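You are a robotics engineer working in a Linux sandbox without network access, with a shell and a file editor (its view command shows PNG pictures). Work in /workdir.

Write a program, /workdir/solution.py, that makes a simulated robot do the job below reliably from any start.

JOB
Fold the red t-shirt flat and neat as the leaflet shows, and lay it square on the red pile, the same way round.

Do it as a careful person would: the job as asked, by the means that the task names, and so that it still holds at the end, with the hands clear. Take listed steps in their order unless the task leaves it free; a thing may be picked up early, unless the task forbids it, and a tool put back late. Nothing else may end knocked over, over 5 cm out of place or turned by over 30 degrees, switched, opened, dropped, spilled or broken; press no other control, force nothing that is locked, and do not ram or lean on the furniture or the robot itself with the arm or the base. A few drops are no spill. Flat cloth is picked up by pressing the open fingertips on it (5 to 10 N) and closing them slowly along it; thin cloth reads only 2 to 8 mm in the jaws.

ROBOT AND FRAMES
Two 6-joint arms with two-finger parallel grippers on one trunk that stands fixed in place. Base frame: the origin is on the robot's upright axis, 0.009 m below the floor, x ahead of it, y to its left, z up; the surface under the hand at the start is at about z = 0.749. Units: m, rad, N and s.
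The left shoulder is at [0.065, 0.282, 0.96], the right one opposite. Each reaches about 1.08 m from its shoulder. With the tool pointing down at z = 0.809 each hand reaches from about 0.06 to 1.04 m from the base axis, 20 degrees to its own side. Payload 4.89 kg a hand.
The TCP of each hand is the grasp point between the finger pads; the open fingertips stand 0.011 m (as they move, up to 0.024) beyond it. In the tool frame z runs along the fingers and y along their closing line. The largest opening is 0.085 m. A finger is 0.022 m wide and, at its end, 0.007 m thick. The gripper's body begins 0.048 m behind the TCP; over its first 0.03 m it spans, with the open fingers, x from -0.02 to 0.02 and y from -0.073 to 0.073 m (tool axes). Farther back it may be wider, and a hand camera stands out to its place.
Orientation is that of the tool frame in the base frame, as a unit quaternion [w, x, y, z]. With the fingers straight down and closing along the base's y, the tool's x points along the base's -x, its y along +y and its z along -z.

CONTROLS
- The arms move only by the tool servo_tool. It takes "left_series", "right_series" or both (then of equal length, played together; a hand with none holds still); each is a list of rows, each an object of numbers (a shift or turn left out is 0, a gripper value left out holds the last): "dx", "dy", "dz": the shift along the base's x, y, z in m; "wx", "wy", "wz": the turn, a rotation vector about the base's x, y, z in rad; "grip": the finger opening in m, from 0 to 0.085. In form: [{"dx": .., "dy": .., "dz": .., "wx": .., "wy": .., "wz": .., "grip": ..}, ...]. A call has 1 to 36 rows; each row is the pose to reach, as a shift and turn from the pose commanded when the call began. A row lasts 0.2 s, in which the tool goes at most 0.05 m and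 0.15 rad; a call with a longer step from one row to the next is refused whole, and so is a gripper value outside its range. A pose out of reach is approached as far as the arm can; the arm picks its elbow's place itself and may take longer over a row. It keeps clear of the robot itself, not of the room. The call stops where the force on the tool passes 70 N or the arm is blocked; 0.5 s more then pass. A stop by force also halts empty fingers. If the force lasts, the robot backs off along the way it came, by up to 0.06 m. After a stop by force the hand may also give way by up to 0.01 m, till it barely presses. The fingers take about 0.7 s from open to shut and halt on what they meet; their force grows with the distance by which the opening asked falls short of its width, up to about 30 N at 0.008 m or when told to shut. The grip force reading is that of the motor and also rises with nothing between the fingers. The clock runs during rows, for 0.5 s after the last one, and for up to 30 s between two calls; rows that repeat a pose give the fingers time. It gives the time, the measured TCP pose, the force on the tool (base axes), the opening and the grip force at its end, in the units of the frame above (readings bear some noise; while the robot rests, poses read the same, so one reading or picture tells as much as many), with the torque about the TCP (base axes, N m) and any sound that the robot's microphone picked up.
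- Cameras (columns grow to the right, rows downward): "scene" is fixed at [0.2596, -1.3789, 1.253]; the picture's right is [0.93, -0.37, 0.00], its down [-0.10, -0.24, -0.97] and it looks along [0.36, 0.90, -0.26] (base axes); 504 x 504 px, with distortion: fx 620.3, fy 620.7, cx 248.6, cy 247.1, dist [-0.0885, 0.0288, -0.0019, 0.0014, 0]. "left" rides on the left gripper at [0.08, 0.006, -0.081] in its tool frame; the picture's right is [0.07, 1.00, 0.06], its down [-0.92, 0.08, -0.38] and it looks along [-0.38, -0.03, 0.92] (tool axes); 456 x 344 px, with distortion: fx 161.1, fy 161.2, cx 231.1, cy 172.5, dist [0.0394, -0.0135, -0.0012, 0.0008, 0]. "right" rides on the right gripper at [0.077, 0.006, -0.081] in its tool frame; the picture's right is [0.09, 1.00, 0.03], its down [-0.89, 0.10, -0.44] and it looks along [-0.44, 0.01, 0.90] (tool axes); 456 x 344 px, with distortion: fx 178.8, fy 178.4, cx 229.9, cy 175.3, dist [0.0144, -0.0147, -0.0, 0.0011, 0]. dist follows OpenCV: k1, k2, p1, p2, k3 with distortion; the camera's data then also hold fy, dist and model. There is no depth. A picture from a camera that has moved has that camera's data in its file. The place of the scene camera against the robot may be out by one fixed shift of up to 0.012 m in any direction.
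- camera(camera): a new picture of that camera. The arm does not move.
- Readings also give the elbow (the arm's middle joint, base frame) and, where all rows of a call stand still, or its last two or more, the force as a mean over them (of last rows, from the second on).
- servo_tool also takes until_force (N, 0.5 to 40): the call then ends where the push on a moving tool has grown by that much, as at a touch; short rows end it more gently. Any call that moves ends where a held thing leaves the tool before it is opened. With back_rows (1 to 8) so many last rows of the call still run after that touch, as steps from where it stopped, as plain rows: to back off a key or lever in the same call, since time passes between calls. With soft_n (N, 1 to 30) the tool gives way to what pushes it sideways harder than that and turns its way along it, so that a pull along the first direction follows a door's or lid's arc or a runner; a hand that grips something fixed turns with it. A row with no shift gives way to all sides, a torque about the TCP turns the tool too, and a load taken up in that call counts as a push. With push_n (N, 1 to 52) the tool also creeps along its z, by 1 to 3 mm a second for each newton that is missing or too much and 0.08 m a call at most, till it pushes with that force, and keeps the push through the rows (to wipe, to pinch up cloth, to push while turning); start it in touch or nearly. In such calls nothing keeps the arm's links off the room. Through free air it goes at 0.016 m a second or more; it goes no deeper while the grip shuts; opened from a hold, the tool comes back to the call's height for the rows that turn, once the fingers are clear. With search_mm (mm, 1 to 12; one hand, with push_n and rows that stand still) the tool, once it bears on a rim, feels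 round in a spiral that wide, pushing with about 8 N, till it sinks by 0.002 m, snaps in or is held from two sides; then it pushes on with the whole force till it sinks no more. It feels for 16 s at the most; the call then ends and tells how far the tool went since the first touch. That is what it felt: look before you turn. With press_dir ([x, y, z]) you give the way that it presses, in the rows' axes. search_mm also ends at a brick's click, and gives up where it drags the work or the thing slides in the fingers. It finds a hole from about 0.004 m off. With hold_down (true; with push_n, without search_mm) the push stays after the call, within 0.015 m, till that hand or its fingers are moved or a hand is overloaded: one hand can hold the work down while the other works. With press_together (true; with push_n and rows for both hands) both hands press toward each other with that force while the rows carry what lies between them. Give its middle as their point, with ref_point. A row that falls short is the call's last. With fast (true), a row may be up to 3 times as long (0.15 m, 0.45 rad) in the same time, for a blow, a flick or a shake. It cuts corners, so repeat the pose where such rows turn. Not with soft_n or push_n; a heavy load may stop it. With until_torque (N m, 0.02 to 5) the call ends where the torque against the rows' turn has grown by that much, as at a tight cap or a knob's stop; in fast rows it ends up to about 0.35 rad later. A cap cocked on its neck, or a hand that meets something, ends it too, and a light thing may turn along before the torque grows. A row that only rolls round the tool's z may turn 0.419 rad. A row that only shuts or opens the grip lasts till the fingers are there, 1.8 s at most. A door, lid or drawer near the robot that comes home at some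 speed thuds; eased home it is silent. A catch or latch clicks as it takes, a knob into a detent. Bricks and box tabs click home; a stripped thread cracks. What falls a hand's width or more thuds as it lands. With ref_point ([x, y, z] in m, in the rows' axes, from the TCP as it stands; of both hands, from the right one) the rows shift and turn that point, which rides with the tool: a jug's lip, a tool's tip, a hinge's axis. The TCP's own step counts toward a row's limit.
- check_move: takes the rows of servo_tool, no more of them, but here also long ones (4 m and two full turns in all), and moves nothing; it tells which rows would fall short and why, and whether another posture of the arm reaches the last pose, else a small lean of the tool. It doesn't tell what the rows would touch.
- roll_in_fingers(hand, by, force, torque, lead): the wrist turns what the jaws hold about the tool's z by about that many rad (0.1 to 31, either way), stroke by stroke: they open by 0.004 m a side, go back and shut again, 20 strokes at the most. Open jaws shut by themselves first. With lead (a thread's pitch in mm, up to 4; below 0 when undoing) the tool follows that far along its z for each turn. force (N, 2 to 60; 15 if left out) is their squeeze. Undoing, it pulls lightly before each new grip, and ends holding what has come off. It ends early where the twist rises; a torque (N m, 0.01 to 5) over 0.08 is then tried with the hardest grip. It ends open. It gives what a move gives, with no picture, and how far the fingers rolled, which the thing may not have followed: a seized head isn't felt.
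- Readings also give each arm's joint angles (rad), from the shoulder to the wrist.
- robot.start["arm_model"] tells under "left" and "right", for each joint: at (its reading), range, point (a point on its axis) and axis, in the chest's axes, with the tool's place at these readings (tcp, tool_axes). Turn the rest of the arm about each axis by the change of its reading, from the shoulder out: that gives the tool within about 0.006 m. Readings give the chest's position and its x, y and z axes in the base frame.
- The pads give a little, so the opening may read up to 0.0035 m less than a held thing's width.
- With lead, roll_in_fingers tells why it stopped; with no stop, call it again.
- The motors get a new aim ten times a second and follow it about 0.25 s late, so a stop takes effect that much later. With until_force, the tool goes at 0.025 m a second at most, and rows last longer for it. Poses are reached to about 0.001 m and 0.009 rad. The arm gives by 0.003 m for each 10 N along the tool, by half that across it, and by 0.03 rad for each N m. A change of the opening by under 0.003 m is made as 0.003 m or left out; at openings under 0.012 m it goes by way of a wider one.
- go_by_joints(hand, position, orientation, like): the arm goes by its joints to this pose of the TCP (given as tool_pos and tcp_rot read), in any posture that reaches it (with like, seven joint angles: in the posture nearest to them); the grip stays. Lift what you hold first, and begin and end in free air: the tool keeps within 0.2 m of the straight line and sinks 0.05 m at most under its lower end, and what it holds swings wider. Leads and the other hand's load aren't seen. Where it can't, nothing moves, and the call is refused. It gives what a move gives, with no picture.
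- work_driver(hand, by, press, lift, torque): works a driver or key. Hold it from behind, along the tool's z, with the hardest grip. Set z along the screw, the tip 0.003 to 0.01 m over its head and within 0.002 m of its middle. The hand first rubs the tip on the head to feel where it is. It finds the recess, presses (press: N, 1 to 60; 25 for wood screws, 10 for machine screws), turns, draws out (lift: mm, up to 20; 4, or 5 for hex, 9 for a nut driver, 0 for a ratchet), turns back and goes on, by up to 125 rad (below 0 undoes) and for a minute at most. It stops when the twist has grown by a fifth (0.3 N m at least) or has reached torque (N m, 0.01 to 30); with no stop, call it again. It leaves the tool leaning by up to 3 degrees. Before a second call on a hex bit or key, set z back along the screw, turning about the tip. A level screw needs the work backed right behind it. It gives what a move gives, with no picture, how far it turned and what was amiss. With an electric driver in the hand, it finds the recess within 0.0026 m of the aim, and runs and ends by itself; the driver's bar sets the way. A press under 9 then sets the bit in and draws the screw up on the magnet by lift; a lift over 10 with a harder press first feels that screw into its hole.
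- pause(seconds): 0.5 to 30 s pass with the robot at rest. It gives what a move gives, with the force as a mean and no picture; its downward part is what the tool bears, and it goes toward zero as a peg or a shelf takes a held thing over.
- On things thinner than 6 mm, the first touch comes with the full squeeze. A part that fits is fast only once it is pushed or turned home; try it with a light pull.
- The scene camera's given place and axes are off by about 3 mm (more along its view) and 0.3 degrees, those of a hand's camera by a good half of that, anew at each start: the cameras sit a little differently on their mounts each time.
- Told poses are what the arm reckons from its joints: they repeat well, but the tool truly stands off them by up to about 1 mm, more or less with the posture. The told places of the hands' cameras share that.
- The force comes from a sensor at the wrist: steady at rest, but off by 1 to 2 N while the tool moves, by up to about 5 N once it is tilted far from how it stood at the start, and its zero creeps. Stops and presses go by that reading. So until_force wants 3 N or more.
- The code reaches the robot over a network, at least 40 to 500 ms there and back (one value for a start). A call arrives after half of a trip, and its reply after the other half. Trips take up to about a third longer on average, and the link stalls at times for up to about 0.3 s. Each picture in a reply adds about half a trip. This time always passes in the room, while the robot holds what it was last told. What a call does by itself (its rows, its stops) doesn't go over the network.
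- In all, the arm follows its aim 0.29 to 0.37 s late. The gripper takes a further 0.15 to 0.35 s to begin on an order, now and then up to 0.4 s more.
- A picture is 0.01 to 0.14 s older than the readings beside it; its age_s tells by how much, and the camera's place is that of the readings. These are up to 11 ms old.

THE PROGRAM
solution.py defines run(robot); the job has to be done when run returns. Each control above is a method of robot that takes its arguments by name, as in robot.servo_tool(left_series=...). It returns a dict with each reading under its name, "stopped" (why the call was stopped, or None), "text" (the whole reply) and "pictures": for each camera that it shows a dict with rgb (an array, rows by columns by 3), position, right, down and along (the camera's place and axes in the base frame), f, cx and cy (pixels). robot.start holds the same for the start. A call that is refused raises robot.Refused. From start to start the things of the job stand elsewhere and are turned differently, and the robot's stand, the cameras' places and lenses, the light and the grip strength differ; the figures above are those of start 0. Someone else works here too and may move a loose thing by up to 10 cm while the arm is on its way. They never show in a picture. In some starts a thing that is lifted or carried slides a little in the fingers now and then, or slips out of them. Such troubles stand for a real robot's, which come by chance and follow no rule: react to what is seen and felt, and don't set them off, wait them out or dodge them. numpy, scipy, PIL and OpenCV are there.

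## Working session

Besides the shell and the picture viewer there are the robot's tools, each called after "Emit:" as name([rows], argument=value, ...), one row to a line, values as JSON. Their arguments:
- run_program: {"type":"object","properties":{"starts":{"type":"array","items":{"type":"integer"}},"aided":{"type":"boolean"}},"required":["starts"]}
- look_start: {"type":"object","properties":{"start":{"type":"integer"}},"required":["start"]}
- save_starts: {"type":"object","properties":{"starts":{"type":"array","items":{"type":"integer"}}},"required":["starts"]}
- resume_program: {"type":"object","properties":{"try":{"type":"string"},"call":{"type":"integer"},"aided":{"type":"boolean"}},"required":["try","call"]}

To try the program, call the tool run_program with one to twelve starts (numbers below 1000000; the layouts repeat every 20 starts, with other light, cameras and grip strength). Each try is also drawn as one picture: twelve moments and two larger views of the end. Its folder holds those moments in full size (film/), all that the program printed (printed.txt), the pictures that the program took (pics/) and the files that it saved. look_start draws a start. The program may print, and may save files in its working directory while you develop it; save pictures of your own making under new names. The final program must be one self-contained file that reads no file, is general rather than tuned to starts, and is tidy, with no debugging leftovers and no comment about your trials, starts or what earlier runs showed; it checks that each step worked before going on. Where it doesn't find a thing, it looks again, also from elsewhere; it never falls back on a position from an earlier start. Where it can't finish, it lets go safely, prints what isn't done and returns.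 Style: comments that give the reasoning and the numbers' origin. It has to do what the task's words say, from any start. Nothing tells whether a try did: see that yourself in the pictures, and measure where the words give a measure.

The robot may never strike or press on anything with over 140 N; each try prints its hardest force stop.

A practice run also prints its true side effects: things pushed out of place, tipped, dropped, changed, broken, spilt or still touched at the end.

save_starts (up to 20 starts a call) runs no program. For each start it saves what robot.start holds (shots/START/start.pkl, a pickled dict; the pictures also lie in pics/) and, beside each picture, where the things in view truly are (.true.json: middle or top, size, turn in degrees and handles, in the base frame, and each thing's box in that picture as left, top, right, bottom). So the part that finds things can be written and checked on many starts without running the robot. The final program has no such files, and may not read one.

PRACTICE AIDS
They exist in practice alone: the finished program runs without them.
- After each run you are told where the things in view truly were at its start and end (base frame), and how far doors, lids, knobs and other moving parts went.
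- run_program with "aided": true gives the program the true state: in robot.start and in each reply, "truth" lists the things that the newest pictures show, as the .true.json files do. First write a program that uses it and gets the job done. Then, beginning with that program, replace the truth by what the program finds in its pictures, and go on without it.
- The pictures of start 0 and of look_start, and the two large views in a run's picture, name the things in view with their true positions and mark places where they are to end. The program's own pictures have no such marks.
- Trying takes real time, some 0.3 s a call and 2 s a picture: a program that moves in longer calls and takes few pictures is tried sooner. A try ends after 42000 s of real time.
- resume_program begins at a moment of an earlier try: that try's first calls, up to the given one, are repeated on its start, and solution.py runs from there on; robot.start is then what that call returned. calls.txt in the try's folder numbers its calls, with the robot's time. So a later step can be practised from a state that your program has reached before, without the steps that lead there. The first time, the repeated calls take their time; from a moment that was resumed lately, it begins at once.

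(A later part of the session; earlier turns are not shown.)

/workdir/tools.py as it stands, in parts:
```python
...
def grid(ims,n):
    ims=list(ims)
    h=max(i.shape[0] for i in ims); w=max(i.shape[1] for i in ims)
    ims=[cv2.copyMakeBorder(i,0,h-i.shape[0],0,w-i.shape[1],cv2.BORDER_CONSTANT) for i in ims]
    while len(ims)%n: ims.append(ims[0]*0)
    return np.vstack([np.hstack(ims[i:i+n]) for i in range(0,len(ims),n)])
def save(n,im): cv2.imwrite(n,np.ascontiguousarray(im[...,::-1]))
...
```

```bash
cd /workdir && cat lg.sh && ./lg.sh 042 612 170 | head -150
```

```text
#!/bin/bash
# compact log: lg.sh run start
grep -v '^still\| press \| feel \|truth' runs/$1_start$2/log.txt | sed -E 's/ F\[[^]]*\]//g; s/ g[0-9.]+//g; s/ t=[0-9.]+//' | cut -c1-${3:-170}
pile 18 [ 0.46  -0.551] -9.5 [0.227 0.209] 0.0585 []
sight 24 [ 0.633 -0.061] 0.029
>> shake_out cpu=10
#30 [365 +3.0] pinch l:[0.571 0.02 0.759] w0.0035 r:[0.653 -0.143 0.758] w0.0032 
#31 [475 +3.0] lift l:[0.261 -0.131 1.272] w0.0035 r:[0.47 -0.385 1.272] w0.0032 
#32 [578 +3.7] shake_out l:[0.223 -0.086 1.275] w0.0035 r:[0.51 -0.434 1.274] w0.0032 row 16 (left hand): the force on the tool changed by as much as 
#33 [724 +4.8] shake_out l:[0.638 0.241 0.769] w0.0035 r:[0.904 -0.09 0.772] w0.0029 
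#34 [776 +2.4] let_go l:[0.65 0.243 0.893] w0.0304 r:[0.898 -0.088 0.896] w0.0299 
sight 40 [0.677 0.002] 0.1164
>> lay_by_hem cpu=38
#46 [1232 +2.8] pinch l:[0.477 0.026 0.756] w0.0029 r:[0.667 -0.19 0.756] w0.0032 
#47 [1313 +3.1] lift l:[0.27 0.092 1.267] w0.0029 r:[0.307 -0.193 1.273] w0.0032 
#48 [1422 +4.4] lay_by_hem l:[0.782 0.188 0.768] w0.0029 r:[0.826 -0.105 0.77] w0.0032 
#49 [1454 +2.4] let_go l:[0.801 0.191 0.889] w0.0299 r:[0.835 -0.103 0.893] w0.0299 
sight 55 [ 0.588 -0.003] 0.1687
fit [0.486 0.527] 0.01 [ 0.584 -0.003] 190.4
>> fold_side cpu=150
#61 [1571 +2.8] pinch l:[0.772 0.181 0.757] w0.0029 r:[0.453 0.188 0.757] w0.0035 
#62 [1656 +3.2] fold l:[0.79 0.061 0.767] w0.0029 r:[0.489 -0.046 0.766] w0.0035 
#63 [1702 +2.4] let_go l:[0.773 0.046 0.884] w0.0296 r:[0.493 -0.071 0.884] w0.0304 
sight 71 [ 0.594 -0.041] 0.1304
fit [0.486 0.367] 0.05 [ 0.598 -0.072] 190.0
fit [0.486 0.367] 0.01 [ 0.584 -0.001] 191.2
>> fold_side cpu=153
#77 [1859 +3.4] pinch l:[0.818 -0.102 0.757] w0.0035 r:[0.541 -0.224 0.756] w0.0032 
#78 [1953 +3.2] fold l:[0.798 0.008 0.767] w0.0035 r:[0.49 -0.002 0.767] w0.0032 
#79 [2013 +2.4] let_go l:[0.793 0.034 0.882] w0.0296 r:[0.485 0.023 0.884] w0.0299 
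PRINT Trying again: a move was refused: row 2 steps farther than a row can; nothing moved
>> put_down cpu=157
sight 91 [ 0.586 -0.004] 0.0931
fit [0.486 0.207] 0.013 [ 0.589 -0.003] 191.2
>> fold_hem cpu=159
#97 [2184 +2.8] pinch l:[0.797 0.101 0.758] w0.0043 r:[0.817 -0.027 0.758] w0.0049 
#98 [2338 +4.8] fold l:[0.346 0.014 0.779] w0.0041 r:[0.376 -0.113 0.78] w0.0043 
#99 [2400 +2.6] let_go l:[0.327 0.015 0.901] w0.0299 r:[0.369 -0.118 0.905] w0.0304 
sight 105 [ 0.456 -0.032] 0.05
fit [0.236 0.207] 0.023 [ 0.576 -0.003] 191.1
>> put_on_pile cpu=163
pile 107 [ 0.459 -0.551] -8.1 [0.229 0.208] 0.0585 []
toe 4.0 [[0, 15, 15, 15, 15, 15, 15, 15, 15, 26, 21], [32, 47, 57, 59, 47, 47, 47, 59, 50, 47, 35]]
#113 [2636 +2.9] pinch l:[0.526 0.076 0.764] w0.0072 r:[0.564 -0.09 0.764] w0.0041 
PRINT Trying again: a hand has missed some layers of the crease
>> put_down cpu=166
#117 [2794 +4.3] let_go l:[0.524 0.1 0.878] w0.0299 r:[0.567 -0.089 0.885] w0.0299 
sight 123 [ 0.444 -0.032] 0.0498
fit [0.236 0.207] 0.022 [ 0.566 -0.003] 190.8
>> put_on_pile cpu=169
pile 125 [ 0.46  -0.551] -8.5 [0.227 0.208] 0.0585 []
toe 4.1 [[0, 15, 15, 15, 15, 15, 15, 15, 15, 26, 11], [32, 47, 57, 59, 47, 47, 47, 58, 49, 47, 49]]
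#132 [3052 +2.8] pinch l:[0.517 0.076 0.762] w0.0072 r:[0.555 -0.088 0.765] w0.0041 
PRINT Trying again: a hand has missed some layers of the crease
>> put_down cpu=171
#136 [3188 +3.9] let_go l:[0.515 0.101 0.877] w0.0304 r:[0.557 -0.088 0.886] w0.0296 
sight 142 [ 0.432 -0.033] 0.0499
fit [0.236 0.207] 0.025 [ 0.554 -0.004] 190.5
>> put_on_pile cpu=173
pile 144 [ 0.459 -0.551] -8.1 [0.229 0.208] 0.0585 []
toe 4.3 [[1, 15, 15, 15, 15, 15, 15, 15, 15, 26, 21], [32, 47, 52, 58, 47, 47, 47, 59, 50, 47, 35]]
#151 [3390 +2.8] pinch l:[0.504 0.075 0.762] w0.0067 r:[0.542 -0.087 0.764] w0.0035 
PRINT Trying again: a hand has missed some layers of the crease
>> put_down cpu=175
#155 [3499 +4.3] let_go l:[0.501 0.1 0.877] w0.0299 r:[0.545 -0.086 0.886] w0.0296 
sight 161 [ 0.422 -0.035] 0.0493
fit [0.236 0.207] 0.02 [ 0.543 -0.005] 191.0
>> put_on_pile cpu=176
pile 163 [ 0.46  -0.551] -9.0 [0.227 0.209] 0.0585 []
toe 4.4 [[0, 15, 15, 15, 15, 15, 15, 15, 15, 26, 11], [32, 44, 57, 58, 47, 47, 47, 58, 49, 47, 49]]
#170 [3697 +2.8] pinch l:[0.492 0.072 0.762] w0.0064 r:[0.529 -0.089 0.764] w0.0035 
PRINT Trying again: a hand has missed some layers of the crease
>> put_down cpu=178
#174 [3824 +4.1] let_go l:[0.491 0.096 0.878] w0.0304 r:[0.532 -0.089 0.886] w0.0296 
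sight 180 [ 0.41  -0.037] 0.0485
fit [0.236 0.207] 0.02 [ 0.53  -0.009] 190.1
>> put_on_pile cpu=180
pile 182 [ 0.46  -0.551] -8.3 [0.228 0.208] 0.0585 []
toe 4.5 [[0, 15, 15, 15, 15, 15, 15, 15, 15, 26, 12], [32, 45, 57, 58, 47, 47, 47, 59, 50, 47, 49]]
#189 [3987 +2.8] pinch l:[0.48 0.071 0.762] w0.0064 r:[0.514 -0.089 0.764] w0.0064 
#190 [4041 +2.3] put_on_pile l:[0.324 0.05 1.04] w0.0052 r:[0.352 -0.126 1.051] w0.0049 
#191 [4192 +7.4] put_on_pile l:[0.382 -0.444 0.827] w0.0052 r:[0.36 -0.617 0.833] w0.0035 
#192 [4238 +2.6] let_go l:[0.382 -0.41 0.934] w0.0299 r:[0.364 -0.626 0.956] w0.0304 
PRINT On the pile: the print is 12 mm off, the cloth juts out by 23 mm.
>> take_off_pile cpu=183
#204 [4454 +4.0] pinch r:[0.46 -0.55 0.823] w0.0081 
#205 [4514 +2.4] take_off_pile r:[0.459 -0.551 1.136] w0.0072 
>> trail cpu=184
#207 [4705 +4.4] trail r:[0.511 0.18 0.769] w0.0072 
#208 [4728 +2.0] let_go r:[0.512 0.199 0.847] w0.0304 
sight 215 [0.501 0.066] 0.0421
>> shake_out cpu=188
#221 [4899 +3.2] pinch l:[0.587 0.146 0.76] w0.0043 r:[0.458 -0.04 0.757] w0.0052 
#222 [4985 +3.3] lift l:[0.93 0.081 1.264] w0.0043 r:[0.905 -0.257 1.269] w0.0052 
#223 [5043 +2.7] shake_out l:[0.936 0.116 1.265] w0.0043 r:[0.902 -0.292 1.271] w0.0052 row 10 (right hand): the force on the tool changed by as much as
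#224 [5148 +4.8] shake_out l:[0.424 0.145 0.77] w0.0043 r:[0.394 -0.221 0.77] w0.0049 
#225 [5181 +2.5] let_go l:[0.408 0.138 0.892] w0.0304 r:[0.391 -0.208 0.892] w0.0299 
sight 231 [ 0.495 -0.047] 0.1083
>> lay_by_hem cpu=210
#237 [5389 +2.8] pinch l:[0.634 -0.173 0.756] w0.0035 r:[0.39 -0.247 0.759] w0.0035 
#238 [5444 +3.2] lift l:[0.328 0.164 1.267] w0.0032 r:[0.295 -0.117 1.273] w0.0029 
#239 [5523 +4.5] lay_by_hem l:[0.847 0.128 0.77] w0.0032 r:[0.823 -0.164 0.769] w0.0029 
#240 [5551 +2.3] let_go l:[0.849 0.129 0.894] w0.0304 r:[0.813 -0.165 0.891] w0.0299 
sight 246 [0.652 0.007] 0.1248
PRINT Not done: folding the shirt and laying it on the pile (time).
>> put_down cpu=301
```

View /workdir/runs/042_start612/film.png

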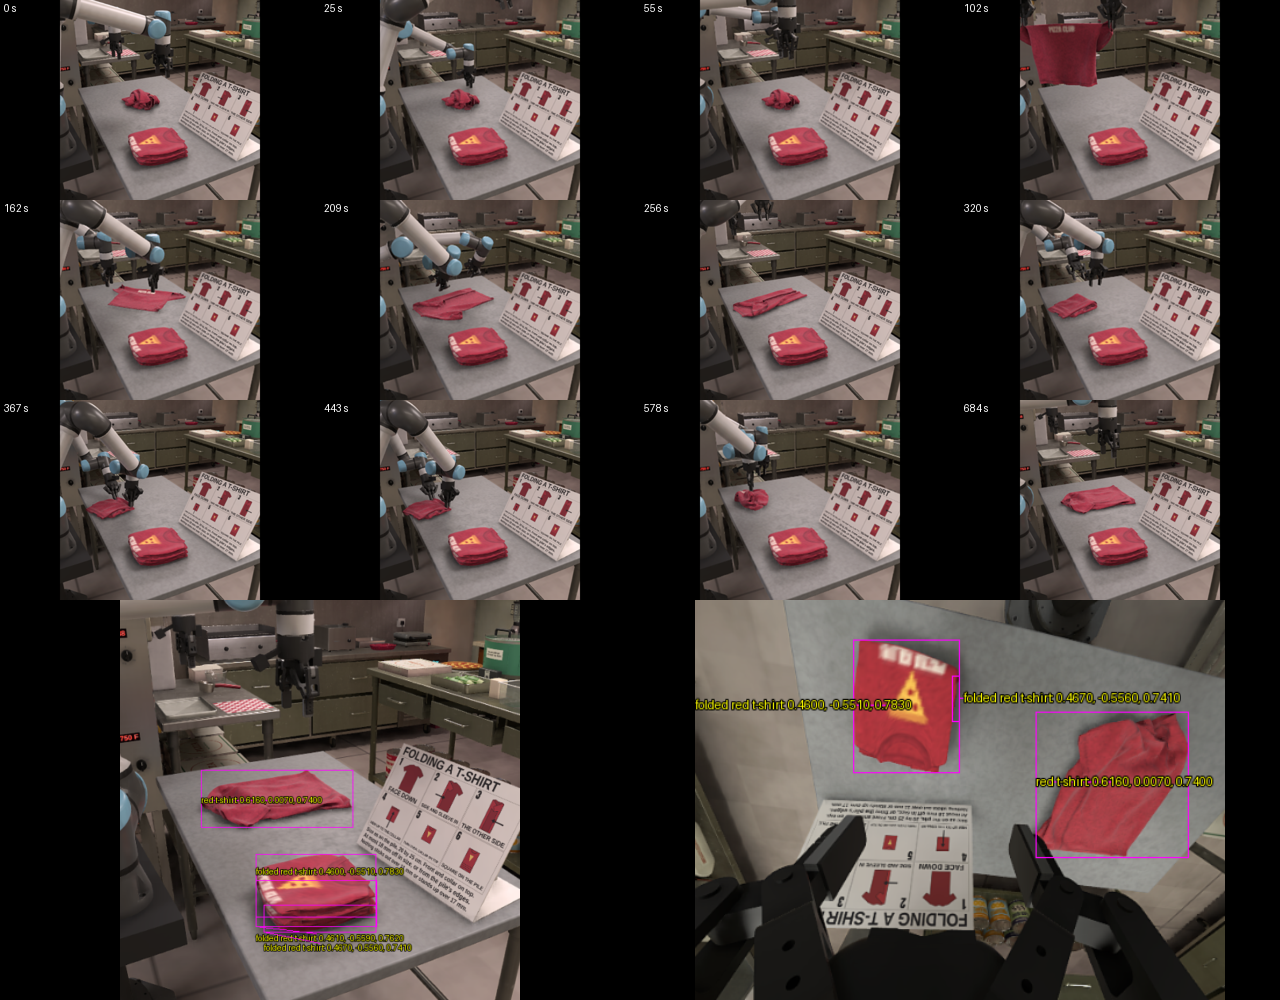

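```bash
cd /workdir; for d in runs/03[5-9]* runs/04*; do grep -A8 '^toe' $d/log.txt 2>/dev/null | grep -E '^toe|pinch l|pinch r' | sed -E 's/ F\[[^]]*\]//g; s/ g[0-9.]+//g; s/\[[0-9]+ t=[^]]*\]//; s/[lr]:\[[^]]*\]//g; s/toe ([0-9.]+) \[\[(-?[0-9]+),[^]]*\], \[(-?[0-9]+),.*/toe \1 \2 \3/' | paste - - | sed "s|^|$d |"; grep 'On the pile' $d/log.txt | cut -c20-; done | cut -c1-110
```

```text
runs/039_start416 toe 4.6 8 28	#5  pinch  w0.0066  w0.0063 
runs/040_start11 toe 2.2 7 16	#126  pinch  w0.0071  w0.006 
the print is 13 mm off, the cloth juts out by 10 mm.
runs/040_start207 toe 4.3 0 31	#210  pinch  w0.003  w0.0061 
runs/040_start207 toe 3.6 0 24	#228  pinch  w0.0042  w0.0065 
runs/040_start207 toe 2.7 0 16	#246  pinch  w0.0068  w0.0068 
the print is 40 mm off, the cloth juts out by 32 mm.
runs/040_start227 toe 15.2 47 -8	#202  pinch  w0.0065  w0.0073 
the print is 25 mm off, the cloth juts out by 4 mm.
runs/040_start28 toe 3.0 0 16	#223  pinch  w0.0065  w0.0073 
the print is 10 mm off, the cloth juts out by 6 mm.
runs/040_start38 toe 5.3 32 -7	#126  pinch  w0.0073  w0.0056 
the print is 11 mm off, the cloth juts out by 15 mm.
runs/040_start415 toe 4.2 8 16	#246  pinch  w0.0072  w0.0067 
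the print is 33 mm off, the cloth juts out by 25 mm.
runs/040_start7 toe 2.7 0 8	#225  pinch  w0.0081  w0.0067 
the print is 6 mm off, the cloth juts out by 4 mm.
runs/041_start39 toe 2.1 0 18	#113  pinch  w0.0053  w0.0061 
the print is 6 mm off, the cloth juts out by 9 mm.
runs/041_start419 toe 10.9 -18 39	#154  pinch  w0.0068  w0.0075 
the print is 16 mm off, the cloth juts out by 13 mm.
runs/041_start600 toe 2.0 0 4	#111  pinch  w0.0064  w0.0076 
the print is 9 mm off, the cloth juts out by 7 mm.
runs/041_start601 toe 2.5 16 8	#126  pinch  w0.0067  w0.0073 
the print is 7 mm off, the cloth juts out by -1 mm.
runs/041_start602 toe 4.6 0 32	#106  pinch  w0.0076  w0.008 
the print is 3 mm off, the cloth juts out by 3 mm.
runs/041_start603 toe 2.2 0 17	#105  pinch  w0.008  w0.0068 
the print is 10 mm off, the cloth juts out by 5 mm.
runs/041_start604 toe 1.8 8 16	#106  pinch  w0.0047  w0.0072 
runs/041_start604 toe 1.9 0 8	#124  pinch  w0.0061  w0.0065 
the print is 3 mm off, the cloth juts out by 6 mm.
runs/041_start605 toe 5.0 0 0	#106  pinch  w0.0068  w0.0068 
the print is 18 mm off, the cloth juts out by 12 mm.
runs/041_start606 toe 3.5 0 23	#106  pinch  w0.0079  w0.0079 
the print is 4 mm off, the cloth juts out by 3 mm.
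runs/041_start607 toe 11.7 32 -10	#124  pinch  w0.006  w0.008 
the print is 24 mm off, the cloth juts out by 10 mm.
runs/041_start608 toe 3.9 0 24	#128  pinch  w0.0082  w0.007 
the print is 19 mm off, the cloth juts out by 1 mm.
runs/041_start609 toe 2.8 0 14	#112  pinch  w0.0068  w0.0075 
the print is 9 mm off, the cloth juts out by 5 mm.
runs/042_start415 toe 5.4 8 16	#211  pinch  w0.0067  w0.0075 
the print is 20 mm off, the cloth juts out by 2 mm.
runs/042_start610 toe 1.1 9 7	#107  pinch  w0.0084  w0.0072 
the print is 11 mm off, the cloth juts out by 10 mm.
runs/042_start611 toe 5.0 0 27	#105  pinch  w0.0075  w0.008 
the print is 13 mm off, the cloth juts out by 4 mm.
runs/042_start612 toe 4.0 0 32	#113  pinch  w0.0072  w0.0041 
runs/042_start612 toe 4.1 0 32	#132  pinch  w0.0072  w0.0041 
runs/042_start612 toe 4.3 1 32	#151  pinch  w0.0067  w0.0035 
runs/042_start612 toe 4.4 0 32	#170  pinch  w0.0064  w0.0035 
runs/042_start612 toe 4.5 0 32	#189  pinch  w0.0064  w0.0064 
the print is 12 mm off, the cloth juts out by 23 mm.
runs/042_start613 toe 2.7 8 18	#118  pinch  w0.0065  w0.0065 
the print is 16 mm off, the cloth juts out by 4 mm.
runs/042_start614 toe 1.4 8 2	#107  pinch  w0.0068  w0.0072 
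the print is 7 mm off, the cloth juts out by 4 mm.
runs/042_start615 toe 2.6 7 1	#211  pinch  w0.0068  w0.0081 
the print is 21 mm off, the cloth juts out by 17 mm.
runs/042_start616 toe 5.0 0 28	#106  pinch  w0.008  w0.0072 
the print is 5 mm off, the cloth juts out by 7 mm.
runs/042_start617 toe 3.3 0 22	#120  pinch  w0.006  w0.0072 
the print is 12 mm off, the cloth juts out by 5 mm.
runs/042_start618 toe 3.4 0 21	#105  pinch  w0.0072  w0.0068 
the print is 10 mm off, the cloth juts out by 4 mm.
runs/042_start619 toe 2.2 0 18	#111  pinch  w0.0068  w0.0068 
the print is 13 mm off, the cloth juts out by 7 mm.
```

```bash
cd /workdir && ls runs/042_start612/pics | sed -n 30,70p | tr '\n' ' '; sed -n 108,120p runs/042_start612/calls.txt | cut -c1-160
```

```text
035_right.png 036_left.json 036_left.png 049_right.json 049_right.png 051_left.json 051_left.png 054_right.json 054_right.png 057_right.json 057_right.png 058_left.json 058_left.png 068_left.json 068_left.png 070_left.json 070_left.png 072_right.json 072_right.png 075_left.json 075_left.png 076_right.json 076_right.png 084_left.json 084_left.png 086_left.json 086_left.png 088_right.json 088_right.png 091_right.json 091_right.png 093_left.json 093_left.png 094_right.json 094_right.png 104_right.json 104_right.png 106_left.json 106_left.png 107_right.json 107_right.png 108 320.3 s servo_tool
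109 320.5 s camera
110 320.7 s camera
111 322.6 s servo_tool
112 323.9 s servo_tool
113 326.8 s servo_tool
114 327.0 s camera
115 327.2 s camera
116 327.3 s camera
117 331.1 s servo_tool
118 336.5 s servo_tool
119 336.6 s camera
120 342.2 s servo_tool
```

```bash
cd /workdir && ls runs/042_start612/pics | grep png | sed -n 33,62p | tr '\n' ' '; ls runs/042_start612/pk | tr '\n' ' '; cat sheet.py | head -20
```

```text
104_right.png 106_left.png 107_right.png 108_scene.png 110_right.png 112_left.png 115_right.png 117_right.png 118_left.png 126_right.png 129_left.png 131_right.png 133_right.png 136_right.png 137_left.png 141_left.png 142_right.png 143_scene.png 146_right.png 148_left.png 151_right.png 153_right.png 155_right.png 156_left.png 162_left.png 163_right.png 164_scene.png 167_left.png 169_left.png 171_right.png 002_left.pkl 003_right.pkl 005_left.pkl 006_right.pkl 008_left.pkl 009_right.pkl 018_right.pkl 020_right.pkl 022_left.pkl 024.sight 024_right.pkl 026_right.pkl 027_left.pkl 036_right.pkl 038_left.pkl 040.sight 040_right.pkl 042_right.pkl 043_left.pkl 051_left.pkl 053_left.pkl 055.sight 055_right.pkl 057_left.pkl 058_right.pkl 065_left.pkl 067_left.pkl 069_right.pkl 071.sight 071_right.pkl 073_left.pkl 074_right.pkl 082_right.pkl 087_right.pkl 089_left.pkl 091.sight 091_right.pkl 093_right.pkl 094_left.pkl 101_right.pkl 103_left.pkl 105.sight 105_right.pkl 107_right.pkl 109_right.pkl 110_left.pkl 119_right.pkl 121_left.pkl 123.sight 123_right.pkl 125_right.pkl 127_right.pkl 128_left.pkl 138_left.pkl 140_left.pkl 142.sight 142_right.pkl 144_right.pkl 146_right.pkl 147_left.pkl 157_left.pkl 159_left.pkl 161.sight 161_right.pkl 163_right.pkl 165_right.pkl 166_left.pkl 176_left.pkl 178_left.pkl 180.sight 180_right.pkl 182_right.pkl 184_right.pkl 185_left.pkl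 194_right.pkl 196_right.pkl 198_right.pkl 211_right.pkl 213_left.pkl 215.sight 215_right.pkl 217_left.pkl 218_right.pkl 227_right.pkl 229_left.pkl 231.sight 231_right.pkl 233_right.pkl 234_left.pkl 242_left.pkl 244_left.pkl 246.sight 246_right.pkl import sys,glob
from tools import *
ims=[]
for d in sys.argv[2:]:
    for f in sorted(glob.glob(d)):
        if '/000_' in f: continue
        im=cv2.imread(f)[...,::-1].copy()
        if 'left' in f or 'right' in f: im=im[::-1,::-1].copy()
        else: im=cv2.resize(im,None,fx=344/im.shape[0],fy=344/im.shape[0],interpolation=cv2.INTER_AREA)
        cv2.putText(im,f.split('start')[-1].replace('pics/','').replace('film/','')[:-4],(3,14),0,.5,(255,255,0),1); ims.append(im)
save('v/a.png',grid(ims,int(sys.argv[1])))
```

```bash
cd /workdir && cat > t14.py <<'EOF'
import pickle,cv2,numpy as np,sys
from tools import *
d='runs/042_start612/'
ims=[]
for n in ['089_left','091_right','103_left','105_right','109_right','110_left','184_right','196_right','198_right']:
    p=pickle.load(open(d+'pk/'+n+'.pkl','rb')); im=p['rgb'][::-1,::-1].copy()
    cv2.putText(im,n,(3,14),0,.5,(255,255,0),1); ims.append(im)
save('v/a.png',grid(ims,3))
EOF
python3 t14.py
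```

```text
(no output)
```

View /workdir/v/a.png

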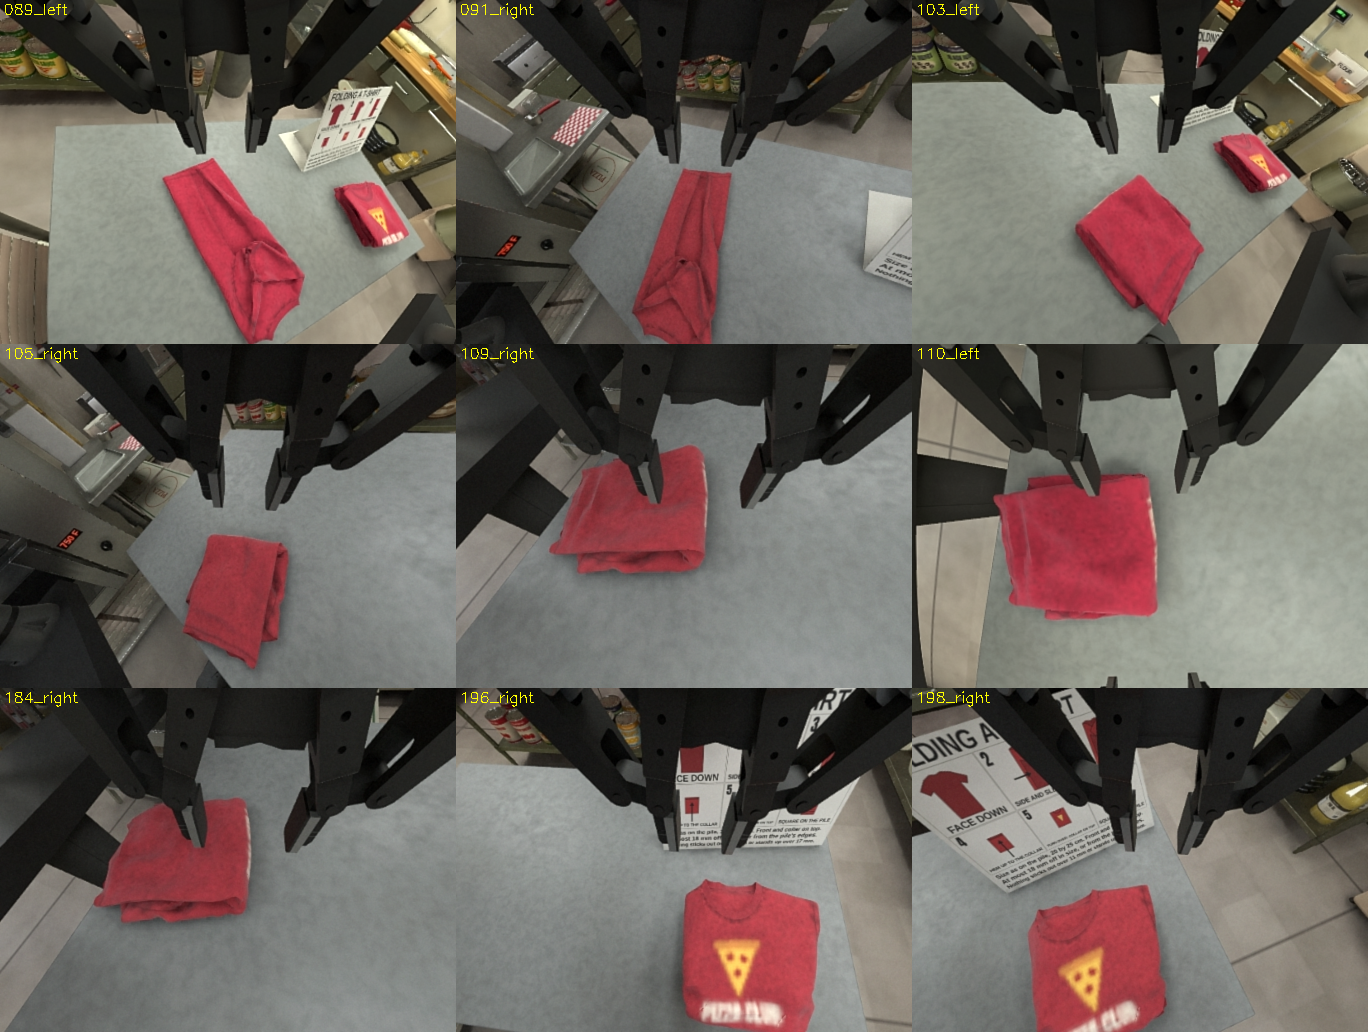

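```bash
cd /workdir && ./lg.sh 042 207 130 | grep -v 'let_go\| lift ' | head -90; echo; ./lg.sh 042 615 130 | grep -v 'let_go\| lift ' | head -90
```

```text
pile 18 [ 0.594 -0.5  ] -23.4 [0.228 0.208] 0.0598 []
sight 24 [ 0.921 -0.132] 0.0285
>> shake_out cpu=7
#30 [294 +3.1] pinch l:[0.933 -0.037 0.778] w0.0046 r:[0.866 -0.192 0.78] w0.0042 
#32 [542 +3.3] shake_out l:[0.525 0.008 1.291] w0.0042 r:[0.566 -0.422 1.291] w0.0034 row 13 (left hand): the force on the tool ch
#33 [714 +4.8] shake_out l:[1.031 0.052 0.782] w0.0042 r:[1.07 -0.363 0.786] w0.0034 
sight 40 [ 1.019 -0.178] 0.0717
>> lay_by_hem cpu=13
#46 [891 +2.7] pinch l:[0.873 -0.187 0.776] w0.003 r:[1.055 -0.362 0.778] w0.0034 
#49 [1294 +7.9] lay_by_hem l:[0.657 -0.141 1.032] w0.003 r:[0.9 0.01 1.028] w0.0034 
#50 [1432 +5.3] lay_by_hem l:[0.797 -0.345 0.778] w0.003 r:[1.043 -0.196 0.785] w0.0034 
sight 57 [ 0.812 -0.144] 0.0747
fit [0.486 0.207] 0.184 [ 0.754 -0.1  ] 112.1
>> shake_out cpu=16
>> fetch cpu=16
>> bring_within_reach cpu=16
#63 [1626 +3.0] pinch l:[0.653 -0.05 0.775] w0.003 r:[1.026 -0.179 0.778] w0.0042 
#65 [1794 +2.9] shake_out l:[0.525 0.025 1.291] w0.0034 r:[0.567 -0.438 1.292] w0.0042 row 12 (right hand): the force on the tool 
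#66 [1925 +4.9] shake_out l:[1.028 0.068 0.782] w0.003 r:[1.072 -0.38 0.786] w0.0042 
sight 73 [ 0.922 -0.187] 0.1456
>> lay_by_hem cpu=24
#79 [2107 +2.8] pinch l:[0.721 -0.072 0.775] w0.0027 r:[0.76 -0.354 0.775] w0.0034 
#81 [2318 +4.6] lay_by_hem l:[0.865 0.067 0.787] w0.0027 r:[1.074 -0.134 0.781] w0.003 
sight 88 [ 0.86  -0.202] 0.1557
fit [0.486 0.527] 0.027 [ 0.852 -0.209] 232.4
fit [0.486 0.367] 0.069 [ 0.906 -0.252] 231.7
fit [0.486 0.367] 0.069 [ 0.795 -0.165] 233.0
>> lay_by_hem cpu=30
fit [0.486 0.527] 0.028 [ 0.852 -0.209] 232.0
>> fetch cpu=38
>> bring_within_reach cpu=38
#94 [2496 +1.8] slide l:[0.794 -0.004 0.763] w0.0855 r:[0.634 -0.244 0.762] w0.0859 
slide [0. 0.] 0.0 [-0.069  0.036] 0.0
sight 100 [ 0.796 -0.171] 0.1574
fit [0.486 0.527] 0.025 [ 0.788 -0.176] 233.0
fit [0.486 0.367] 0.066 [ 0.836 -0.193] 248.2
fit [0.486 0.367] 0.07 [ 0.73  -0.133] 233.3
>> fold_side cpu=41
>> bring_within_reach cpu=41
#106 [2650 +1.9] slide l:[0.784 -0.004 0.762] w0.0855 r:[0.665 -0.258 0.762] w0.0851 
slide [ 0.788 -0.176] 233.0 [ 0.75  -0.169] 245.0
sight 112 [ 0.759 -0.166] 0.1553
fit [0.486 0.527] 0.027 [ 0.748 -0.169] 244.8
fit [0.486 0.367] 0.069 [ 0.815 -0.201] 244.6
fit [0.486 0.367] 0.067 [ 0.744 -0.167] 242.9
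>> lay_by_hem cpu=48
#118 [2821 +2.8] pinch l:[0.725 0.085 0.774] w0.0019 r:[0.951 -0.033 0.775] w0.0027 
#121 [3167 +6.8] lay_by_hem l:[0.776 0.085 0.787] w0.0019 r:[1.027 -0.053 0.784] w0.0027 
sight 128 [ 0.824 -0.177] 0.1449
fit [0.486 0.527] 0.036 [ 0.81  -0.188] 247.4
fit [0.486 0.367] 0.058 [ 0.874 -0.216] 245.7
fit [0.486 0.367] 0.059 [ 0.783 -0.153] 235.5
>> shake_out cpu=55
#134 [3344 +2.8] pinch l:[0.771 0.055 0.776] w0.0034 r:[0.794 -0.396 0.777] w0.0027 
#136 [3460 +3.5] shake_out l:[0.521 0.061 1.293] w0.0034 r:[0.57 -0.475 1.294] w0.003 row 14 (left hand): the force on the tool ch
#137 [3541 +4.8] shake_out l:[1.029 0.103 0.786] w0.0034 r:[1.075 -0.414 0.785] w0.0027 
sight 144 [ 0.997 -0.178] 0.0951
>> shake_out cpu=61
#150 [3654 +2.8] pinch l:[1.023 0.073 0.776] w0.0034 r:[0.928 -0.366 0.775] w0.003 
#152 [3786 +3.4] shake_out l:[0.52 0.071 1.294] w0.0034 r:[0.572 -0.485 1.294] w0.003 
#153 [3886 +5.8] shake_out l:[1.028 0.113 0.785] w0.0034 r:[1.075 -0.425 0.786] w0.003 
sight 160 [ 1.006 -0.175] 0.0675
>> shake_out cpu=65
>> fetch cpu=65
>> bring_within_reach cpu=65
#168 [4069 +3.2] slide l:[0.816 -0.059 0.762] w0.0851 r:[0.856 -0.298 0.762] w0.0863 
slide [0. 0.] 0.0 [-0.157  0.034] 0.0
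sight 174 [ 0.858 -0.143] 0.0683
>> shake_out cpu=67
#180 [4211 +3.2] pinch l:[0.899 0.108 0.777] w0.0042 r:[0.812 -0.315 0.776] w0.0046 
#182 [4336 +2.9] shake_out l:[0.524 0.038 1.291] w0.0034 r:[0.57 -0.452 1.293] w0.0046 row 11 (right hand): the force on the tool 
#183 [4421 +4.8] shake_out l:[1.032 0.079 0.786] w0.0034 r:[1.073 -0.392 0.785] w0.0042 
sight 190 [ 1.022 -0.196] 0.05
>> shake_out cpu=71
#196 [4565 +2.8] pinch l:[1.026 0.039 0.778] w0.0042 r:[1.072 -0.388 0.777] w0.0042 
#198 [4686 +2.8] shake_out l:[0.525 0.036 1.29] w0.0034 r:[0.568 -0.45 1.292] w0.0042 row 11 (left hand): the force on the tool ch
#199 [4787 +5.8] shake_out l:[1.03 0.078 0.786] w0.0034 r:[1.073 -0.39 0.786] w0.0042 
sight 206 [ 0.994 -0.192] 0.0569
>> shake_out cpu=75
#212 [4942 +3.4] pinch l:[1.02 0.05 0.78] w0.0049 r:[0.882 -0.188 0.774] w0.0027 
#214 [5049 +1.7] shake_out l:[0.53 -0.03 1.29] w0.0049 r:[0.562 -0.385 1.29] w0.0027 row 5 (left hand): the force on the tool chan
#215 [5132 +4.9] shake_out l:[1.033 0.014 0.783] w0.0049 r:[1.067 -0.328 0.785] w0.0027 
sight 222 [ 0.894 -0.205] 0.1046
>> shake_out cpu=79
#228 [5264 +2.7] pinch l:[0.668 -0.166 0.775] w0.0042 r:[1.057 -0.314 0.777] w0.0046 
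#230 [5449 +3.1] shake_out l:[0.524 0.039 1.292] w0.0027 r:[0.568 -0.453 1.292] w0.0042 row 13 (left hand): the force on the tool 
#231 [5549 +4.8] shake_out l:[1.031 0.081 0.786] w0.0027 r:[1.074 -0.393 0.786] w0.0042 
sight 238 [ 0.924 -0.187] 0.1237
PRINT Not done: folding the shirt and laying it on the pile (time).
>> put_down cpu=83

pile 18 [ 0.503 -0.243] -66.2 [0.228 0.208] 0.0591 []
sight 24 [0.927 0.014] 0.0286
>> shake_out cpu=9
#30 [259 +2.8] pinch l:[0.937 0.112 0.775] w0.004 r:[0.878 -0.055 0.778] w0.0056 
#32 [565 +4.0] shake_out l:[0.69 0.478 1.29] w0.004 r:[0.362 0.15 1.288] w0.0031 row 17 (left hand): the force on the tool changed
#33 [722 +5.2] shake_out l:[1.036 0.1 0.782] w0.004 r:[0.732 -0.215 0.786] w0.0031 
sight 40 [0.807 0.03 ] 0.1111
>> lay_by_hem cpu=11
#46 [901 +2.9] pinch l:[0.814 0.233 0.772] w0.0031 r:[0.629 0.048 0.774] w0.0028 
#48 [1132 +8.0] lay_by_hem l:[0.95 -0.004 0.788] w0.0028 r:[0.751 -0.205 0.79] w0.0028 
#49 [1173 +1.5] lay_by_hem l:[0.954 -0.007 0.783] w0.0028 r:[0.753 -0.209 0.784] w0.0028 
sight 56 [0.724 0.013] 0.1481
fit [0.486 0.527] 0.036 [0.711 0.036] 132.6
fit [0.486 0.367] 0.07 [ 0.659 -0.016] 134.3
fit [0.486 0.367] 0.073 [0.764 0.084] 133.6
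>> lay_by_hem cpu=16
#62 [1367 +2.9] pinch l:[0.956 -0.014 0.774] w0.0028 r:[0.766 -0.206 0.774] w0.0037 
#64 [1599 +5.0] lay_by_hem l:[0.955 -0.008 0.783] w0.0028 r:[0.757 -0.214 0.786] w0.0037 
sight 71 [0.728 0.017] 0.1429
fit [0.486 0.527] 0.027 [0.704 0.04 ] 135.2
fit [0.486 0.367] 0.077 [ 0.652 -0.015] 136.1
fit [0.486 0.367] 0.078 [0.759 0.093] 134.6
>> fold_side cpu=20
#77 [1791 +2.8] pinch l:[0.468 0.01 0.774] w0.004 r:[0.766 -0.206 0.774] w0.0028 
#78 [1876 +3.1] fold l:[0.596 0.146 0.782] w0.0037 r:[0.824 -0.142 0.783] w0.0025 
sight 85 [0.753 0.041] 0.1137
fit [0.486 0.367] 0.012 [0.702 0.034] 135.4
fit [0.486 0.367] 0.037 [0.757 0.089] 134.8
fit [0.486 0.207] 0.078 [0.702 0.033] 135.6
>> fold_side cpu=22
#91 [2089 +2.8] pinch l:[0.743 0.27 0.774] w0.0037 r:[0.941 -0.02 0.775] w0.0037 
#92 [2235 +4.4] fold l:[0.596 0.131 0.783] w0.0031 r:[0.886 -0.085 0.785] w0.0037 
sight 99 [0.72  0.007] 0.0792
fit [0.486 0.207] 0.018 [0.698 0.03 ] 135.7
>> fold_hem cpu=23
>> bring_within_reach cpu=23
#106 [2585 +4.1] slide l:[0.858 0.151 0.761] w0.0859 r:[0.68 -0.012 0.76] w0.0865 
slide [0.698 0.03 ] 136.0 [0.756 0.086] 52.0
sight 112 [0.753 0.079] 0.0896
fit [0.486 0.207] 0.037 [0.758 0.086] 54.6
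>> shake_out cpu=28
#118 [2777 +2.8] pinch l:[0.808 0.286 0.773] w0.004 r:[0.685 -0.13 0.779] w0.0037 
#120 [2994 +3.7] shake_out l:[0.714 0.501 1.29] w0.0031 r:[0.344 0.13 1.29] w0.0037 row 15 (right hand): the force on the tool cha
#121 [3135 +5.3] shake_out l:[1.054 0.121 0.781] w0.0031 r:[0.716 -0.23 0.784] w0.0037 
sight 128 [ 0.834 -0.031] 0.0855
>> lay_by_hem cpu=31
#134 [3323 +2.9] pinch l:[0.689 0.045 0.772] w0.0025 r:[0.727 -0.225 0.773] w0.0037 
#137 [3638 +8.1] lay_by_hem l:[0.562 -0.029 1.028] w0.0025 r:[0.784 0.167 1.029] w0.0037 
#138 [3785 +8.0] lay_by_hem l:[0.726 -0.193 0.804] w0.0025 r:[0.942 -0.001 0.801] w0.0037 
#139 [3841 +3.2] lay_by_hem l:[0.74 -0.211 0.782] w0.0025 r:[0.957 -0.019 0.784] w0.0037 
sight 146 [0.732 0.021] 0.1441
fit [0.486 0.527] 0.015 [0.72  0.052] 132.7
fit [0.486 0.367] 0.068 [0.667 0.003] 132.1
fit [0.486 0.367] 0.066 [0.767 0.096] 133.8
>> fold_side cpu=38
#152 [3954 +2.9] pinch l:[0.471 -0.022 0.772] w0.0028 r:[0.762 -0.209 0.773] w0.0031 
#153 [4009 +3.2] fold l:[0.668 0.171 0.782] w0.0028 r:[0.837 -0.126 0.785] w0.0028 
sight 160 [0.768 0.047] 0.1084
fit [0.486 0.367] 0.014 [0.721 0.047] 132.3
fit [0.486 0.367] 0.016 [0.774 0.095] 132.2
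fit [0.486 0.207] 0.067 [0.722 0.047] 132.9
>> fold_side cpu=39
#166 [4134 +2.8] pinch l:[0.75 0.262 0.774] w0.004 r:[0.953 -0.019 0.775] w0.004 
#167 [4225 +4.8] fold l:[0.644 0.173 0.782] w0.004 r:[0.9 -0.08 0.786] w0.004 
sight 174 [0.744 0.029] 0.0824
fit [0.486 0.207] 0.029 [0.724 0.054] 130.6
>> fold_hem cpu=41
>> bring_within_reach cpu=41
#181 [4407 +4.9] slide l:[0.911 0.066 0.761] w0.0859 r:[0.684 -0.022 0.76] w0.0853 
slide [0.724 0.054] 131.0 [0.799 0.04 ] 11.0
sight 187 [0.772 0.034] 0.0922
fit [0.486 0.207] 0.032 [0.771 0.035] 13.3
>> fold_hem cpu=45
#194 [4552 +3.1] pinch l:[0.556 0.06 0.775] w0.0043 r:[0.599 -0.061 0.776] w0.004 
#195 [4688 +8.0] fold l:[0.697 0.08 0.925] w0.0043 r:[0.738 -0.04 0.92] w0.0037 
#196 [4765 +5.0] fold l:[0.973 0.148 0.801] w0.004 r:[0.991 0.014 0.794] w0.0037 
sight 203 [0.898 0.064] 0.0481
fit [0.236 0.207] 0.022 [0.78  0.036] 12.7
>> put_on_pile cpu=46
pile 205 [ 0.502 -0.242] -65.5 [0.229 0.207] 0.0591 []
toe 2.6 [[7, 23, 25, 23, 23, 23, 18, 6, 18, 23, 15], [1, 15, 9, 1, 5, 3, 4, 7, 7, 15, 15]]
#211 [4956 +2.9] pinch l:[0.8 0.139 0.778] w0.0068 r:[0.83 -0.032 0.779] w0.0081 
#212 [5041 +2.6] put_on_pile l:[0.954 0.181 1.064] w0.0065 r:[0.975 -0.002 1.06] w0.0071 
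#213 [5238 +8.0] put_on_pile l:[0.43 -0.283 1.078] w0.0065 r:[0.597 -0.222 1.081] w0.0068 
#214 [5411 +8.1] put_on_pile l:[0.427 -0.3 0.958] w0.0059 r:[0.595 -0.233 0.96] w0.0065 
#215 [5502 +3.0] put_on_pile l:[0.377 -0.186 0.847] w0.0065 r:[0.544 -0.113 0.848] w0.0068 
PRINT On the pile: the print is 21 mm off, the cloth juts out by 17 mm.
PRINT The shirt lies folded on the pile.
```

```bash
cd /workdir && python3 sights.py 7 0.42 0.003 'runs/042_start207/pk/*.sight' 'runs/042_start615/pk/*.sight' 'runs/042_start415/pk/*.sight'; cat src/x3.py src/x7.py
```

```text
def run(robot):
    robot=Spy(robot); room=Room(); hands=Hands(robot,room)
    R=pickle.load(open('/workdir/rooms.pkl','rb'))[START]; z=R['z']
    for name,rows,w in pickle.load(open(f'/workdir/mk/m_start{START}/rec.pkl','rb')):
        if 'sight_pile' in name or ('look' in name and robot.n): 
            continue
        rows={h:v.copy() for h,v in rows.items()}
        for v in rows.values(): v[:,2]=np.maximum(v[:,2],z+0.15)
        try:
            if name.startswith('go'): hands.go({h:v[-1] for h,v in rows.items()})
            else: hands.follow(rows,0.09)
        except Setback as e: log('FAIL',name,e,hands.reply['text'][-300:].replace('\n','|')); print(name,e)
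    hands.go({h:hands.arms[h].home for h in HANDS})
    p=pose_at((R['heap'][0][0]-.05,R['heap'][0][1]+.3),z+.012,(0,1),(.4,0)); hands.go({'left':p},.044)
    for k in range(3): hands.play({'left':np.array([hands.pose['left']]*3)},push_n=7,press_dir=[0,0,-1])
    shut, moved = np.array([[0, 0, 1, 2, 3, 4, 5, 5], [0, 0, 0, 1, 2, 3, 4, 5]]) / 5
    hands.play({'left':hands.pose['left']+np.outer(moved,[0,.022,0,0,0,0])},.044*(1-shut),push_n=7,press_dir=[0,0,-1])
    hands.follow({'left':[raised(p,.1)]})

# slide experiments
def xslide(job, sight, shift, deg, spots, thick, about=(0, 0), force=5):
    f = job.frame; a = f.angle + np.radians(deg)
    goal = Frame(f.world(about) + shift - Frame((0, 0), a).world(about), a)
    plan = job.plan(slide_tracks(f, goal, job.room.z, spots), pressed=range(5), turns=(0, 0.7, -0.7))
    log('XSLIDE', shift, deg, goal.centre, np.degrees(goal.angle))
    job.fingers.slide(sight, plan, thick, force)
    job.frame, job.scout.shirt_at = goal, goal.world(about)
_rec = Job.recognise
class Again(Exception): pass
def _xrec(self, sight):
    state = _rec(self, sight); todo = EXP.get(START, [])
    k = -1 if not state else len(state[0]) + state[1]
    while todo and todo[0][0] < k: todo.pop(0)
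    if todo and todo[0][0] == k:
        if k < 0: self.frame = Frame(sight.centre, 0)
        try: xslide(self, sight, *todo.pop(0)[1:])
        except Setback as e:
            log('XFAIL', e)
            if 'cannot reach' in str(e): return state
            raise
        raise Again
    return state
Job.recognise = _xrec
_step = Job.step
def _xstep(self):
    try: return _step(self)
    except Again: return False
Job.step = _xstep
Job.take_off_pile = lambda self: (_ for _ in ()).throw(GiveUp('not neat'))
_ln = Job.lies_neatly
Job.lies_neatly = lambda self: (log('neat', _ln(self)), True)[1]
EXP = {306: [(0, (.1, 0.04), 0, [(0.1, .12), (0.1, -.12)], .0056),
             (0, (-.08, 0.06), 45, [(0.03, .12), (0.03, -.12)], .0056)],
       305: [(-1, (-.05, .08), 0, [(0, 0)], .045), (2, (0, 0), -45, [(0.14, 0), (-0.12, 0)], .011),
             (3, (0.04, -.05), 45, [(TOP / 2, 0)], .02, (TOP / 2, 0))]}
LIMIT = 2700
```

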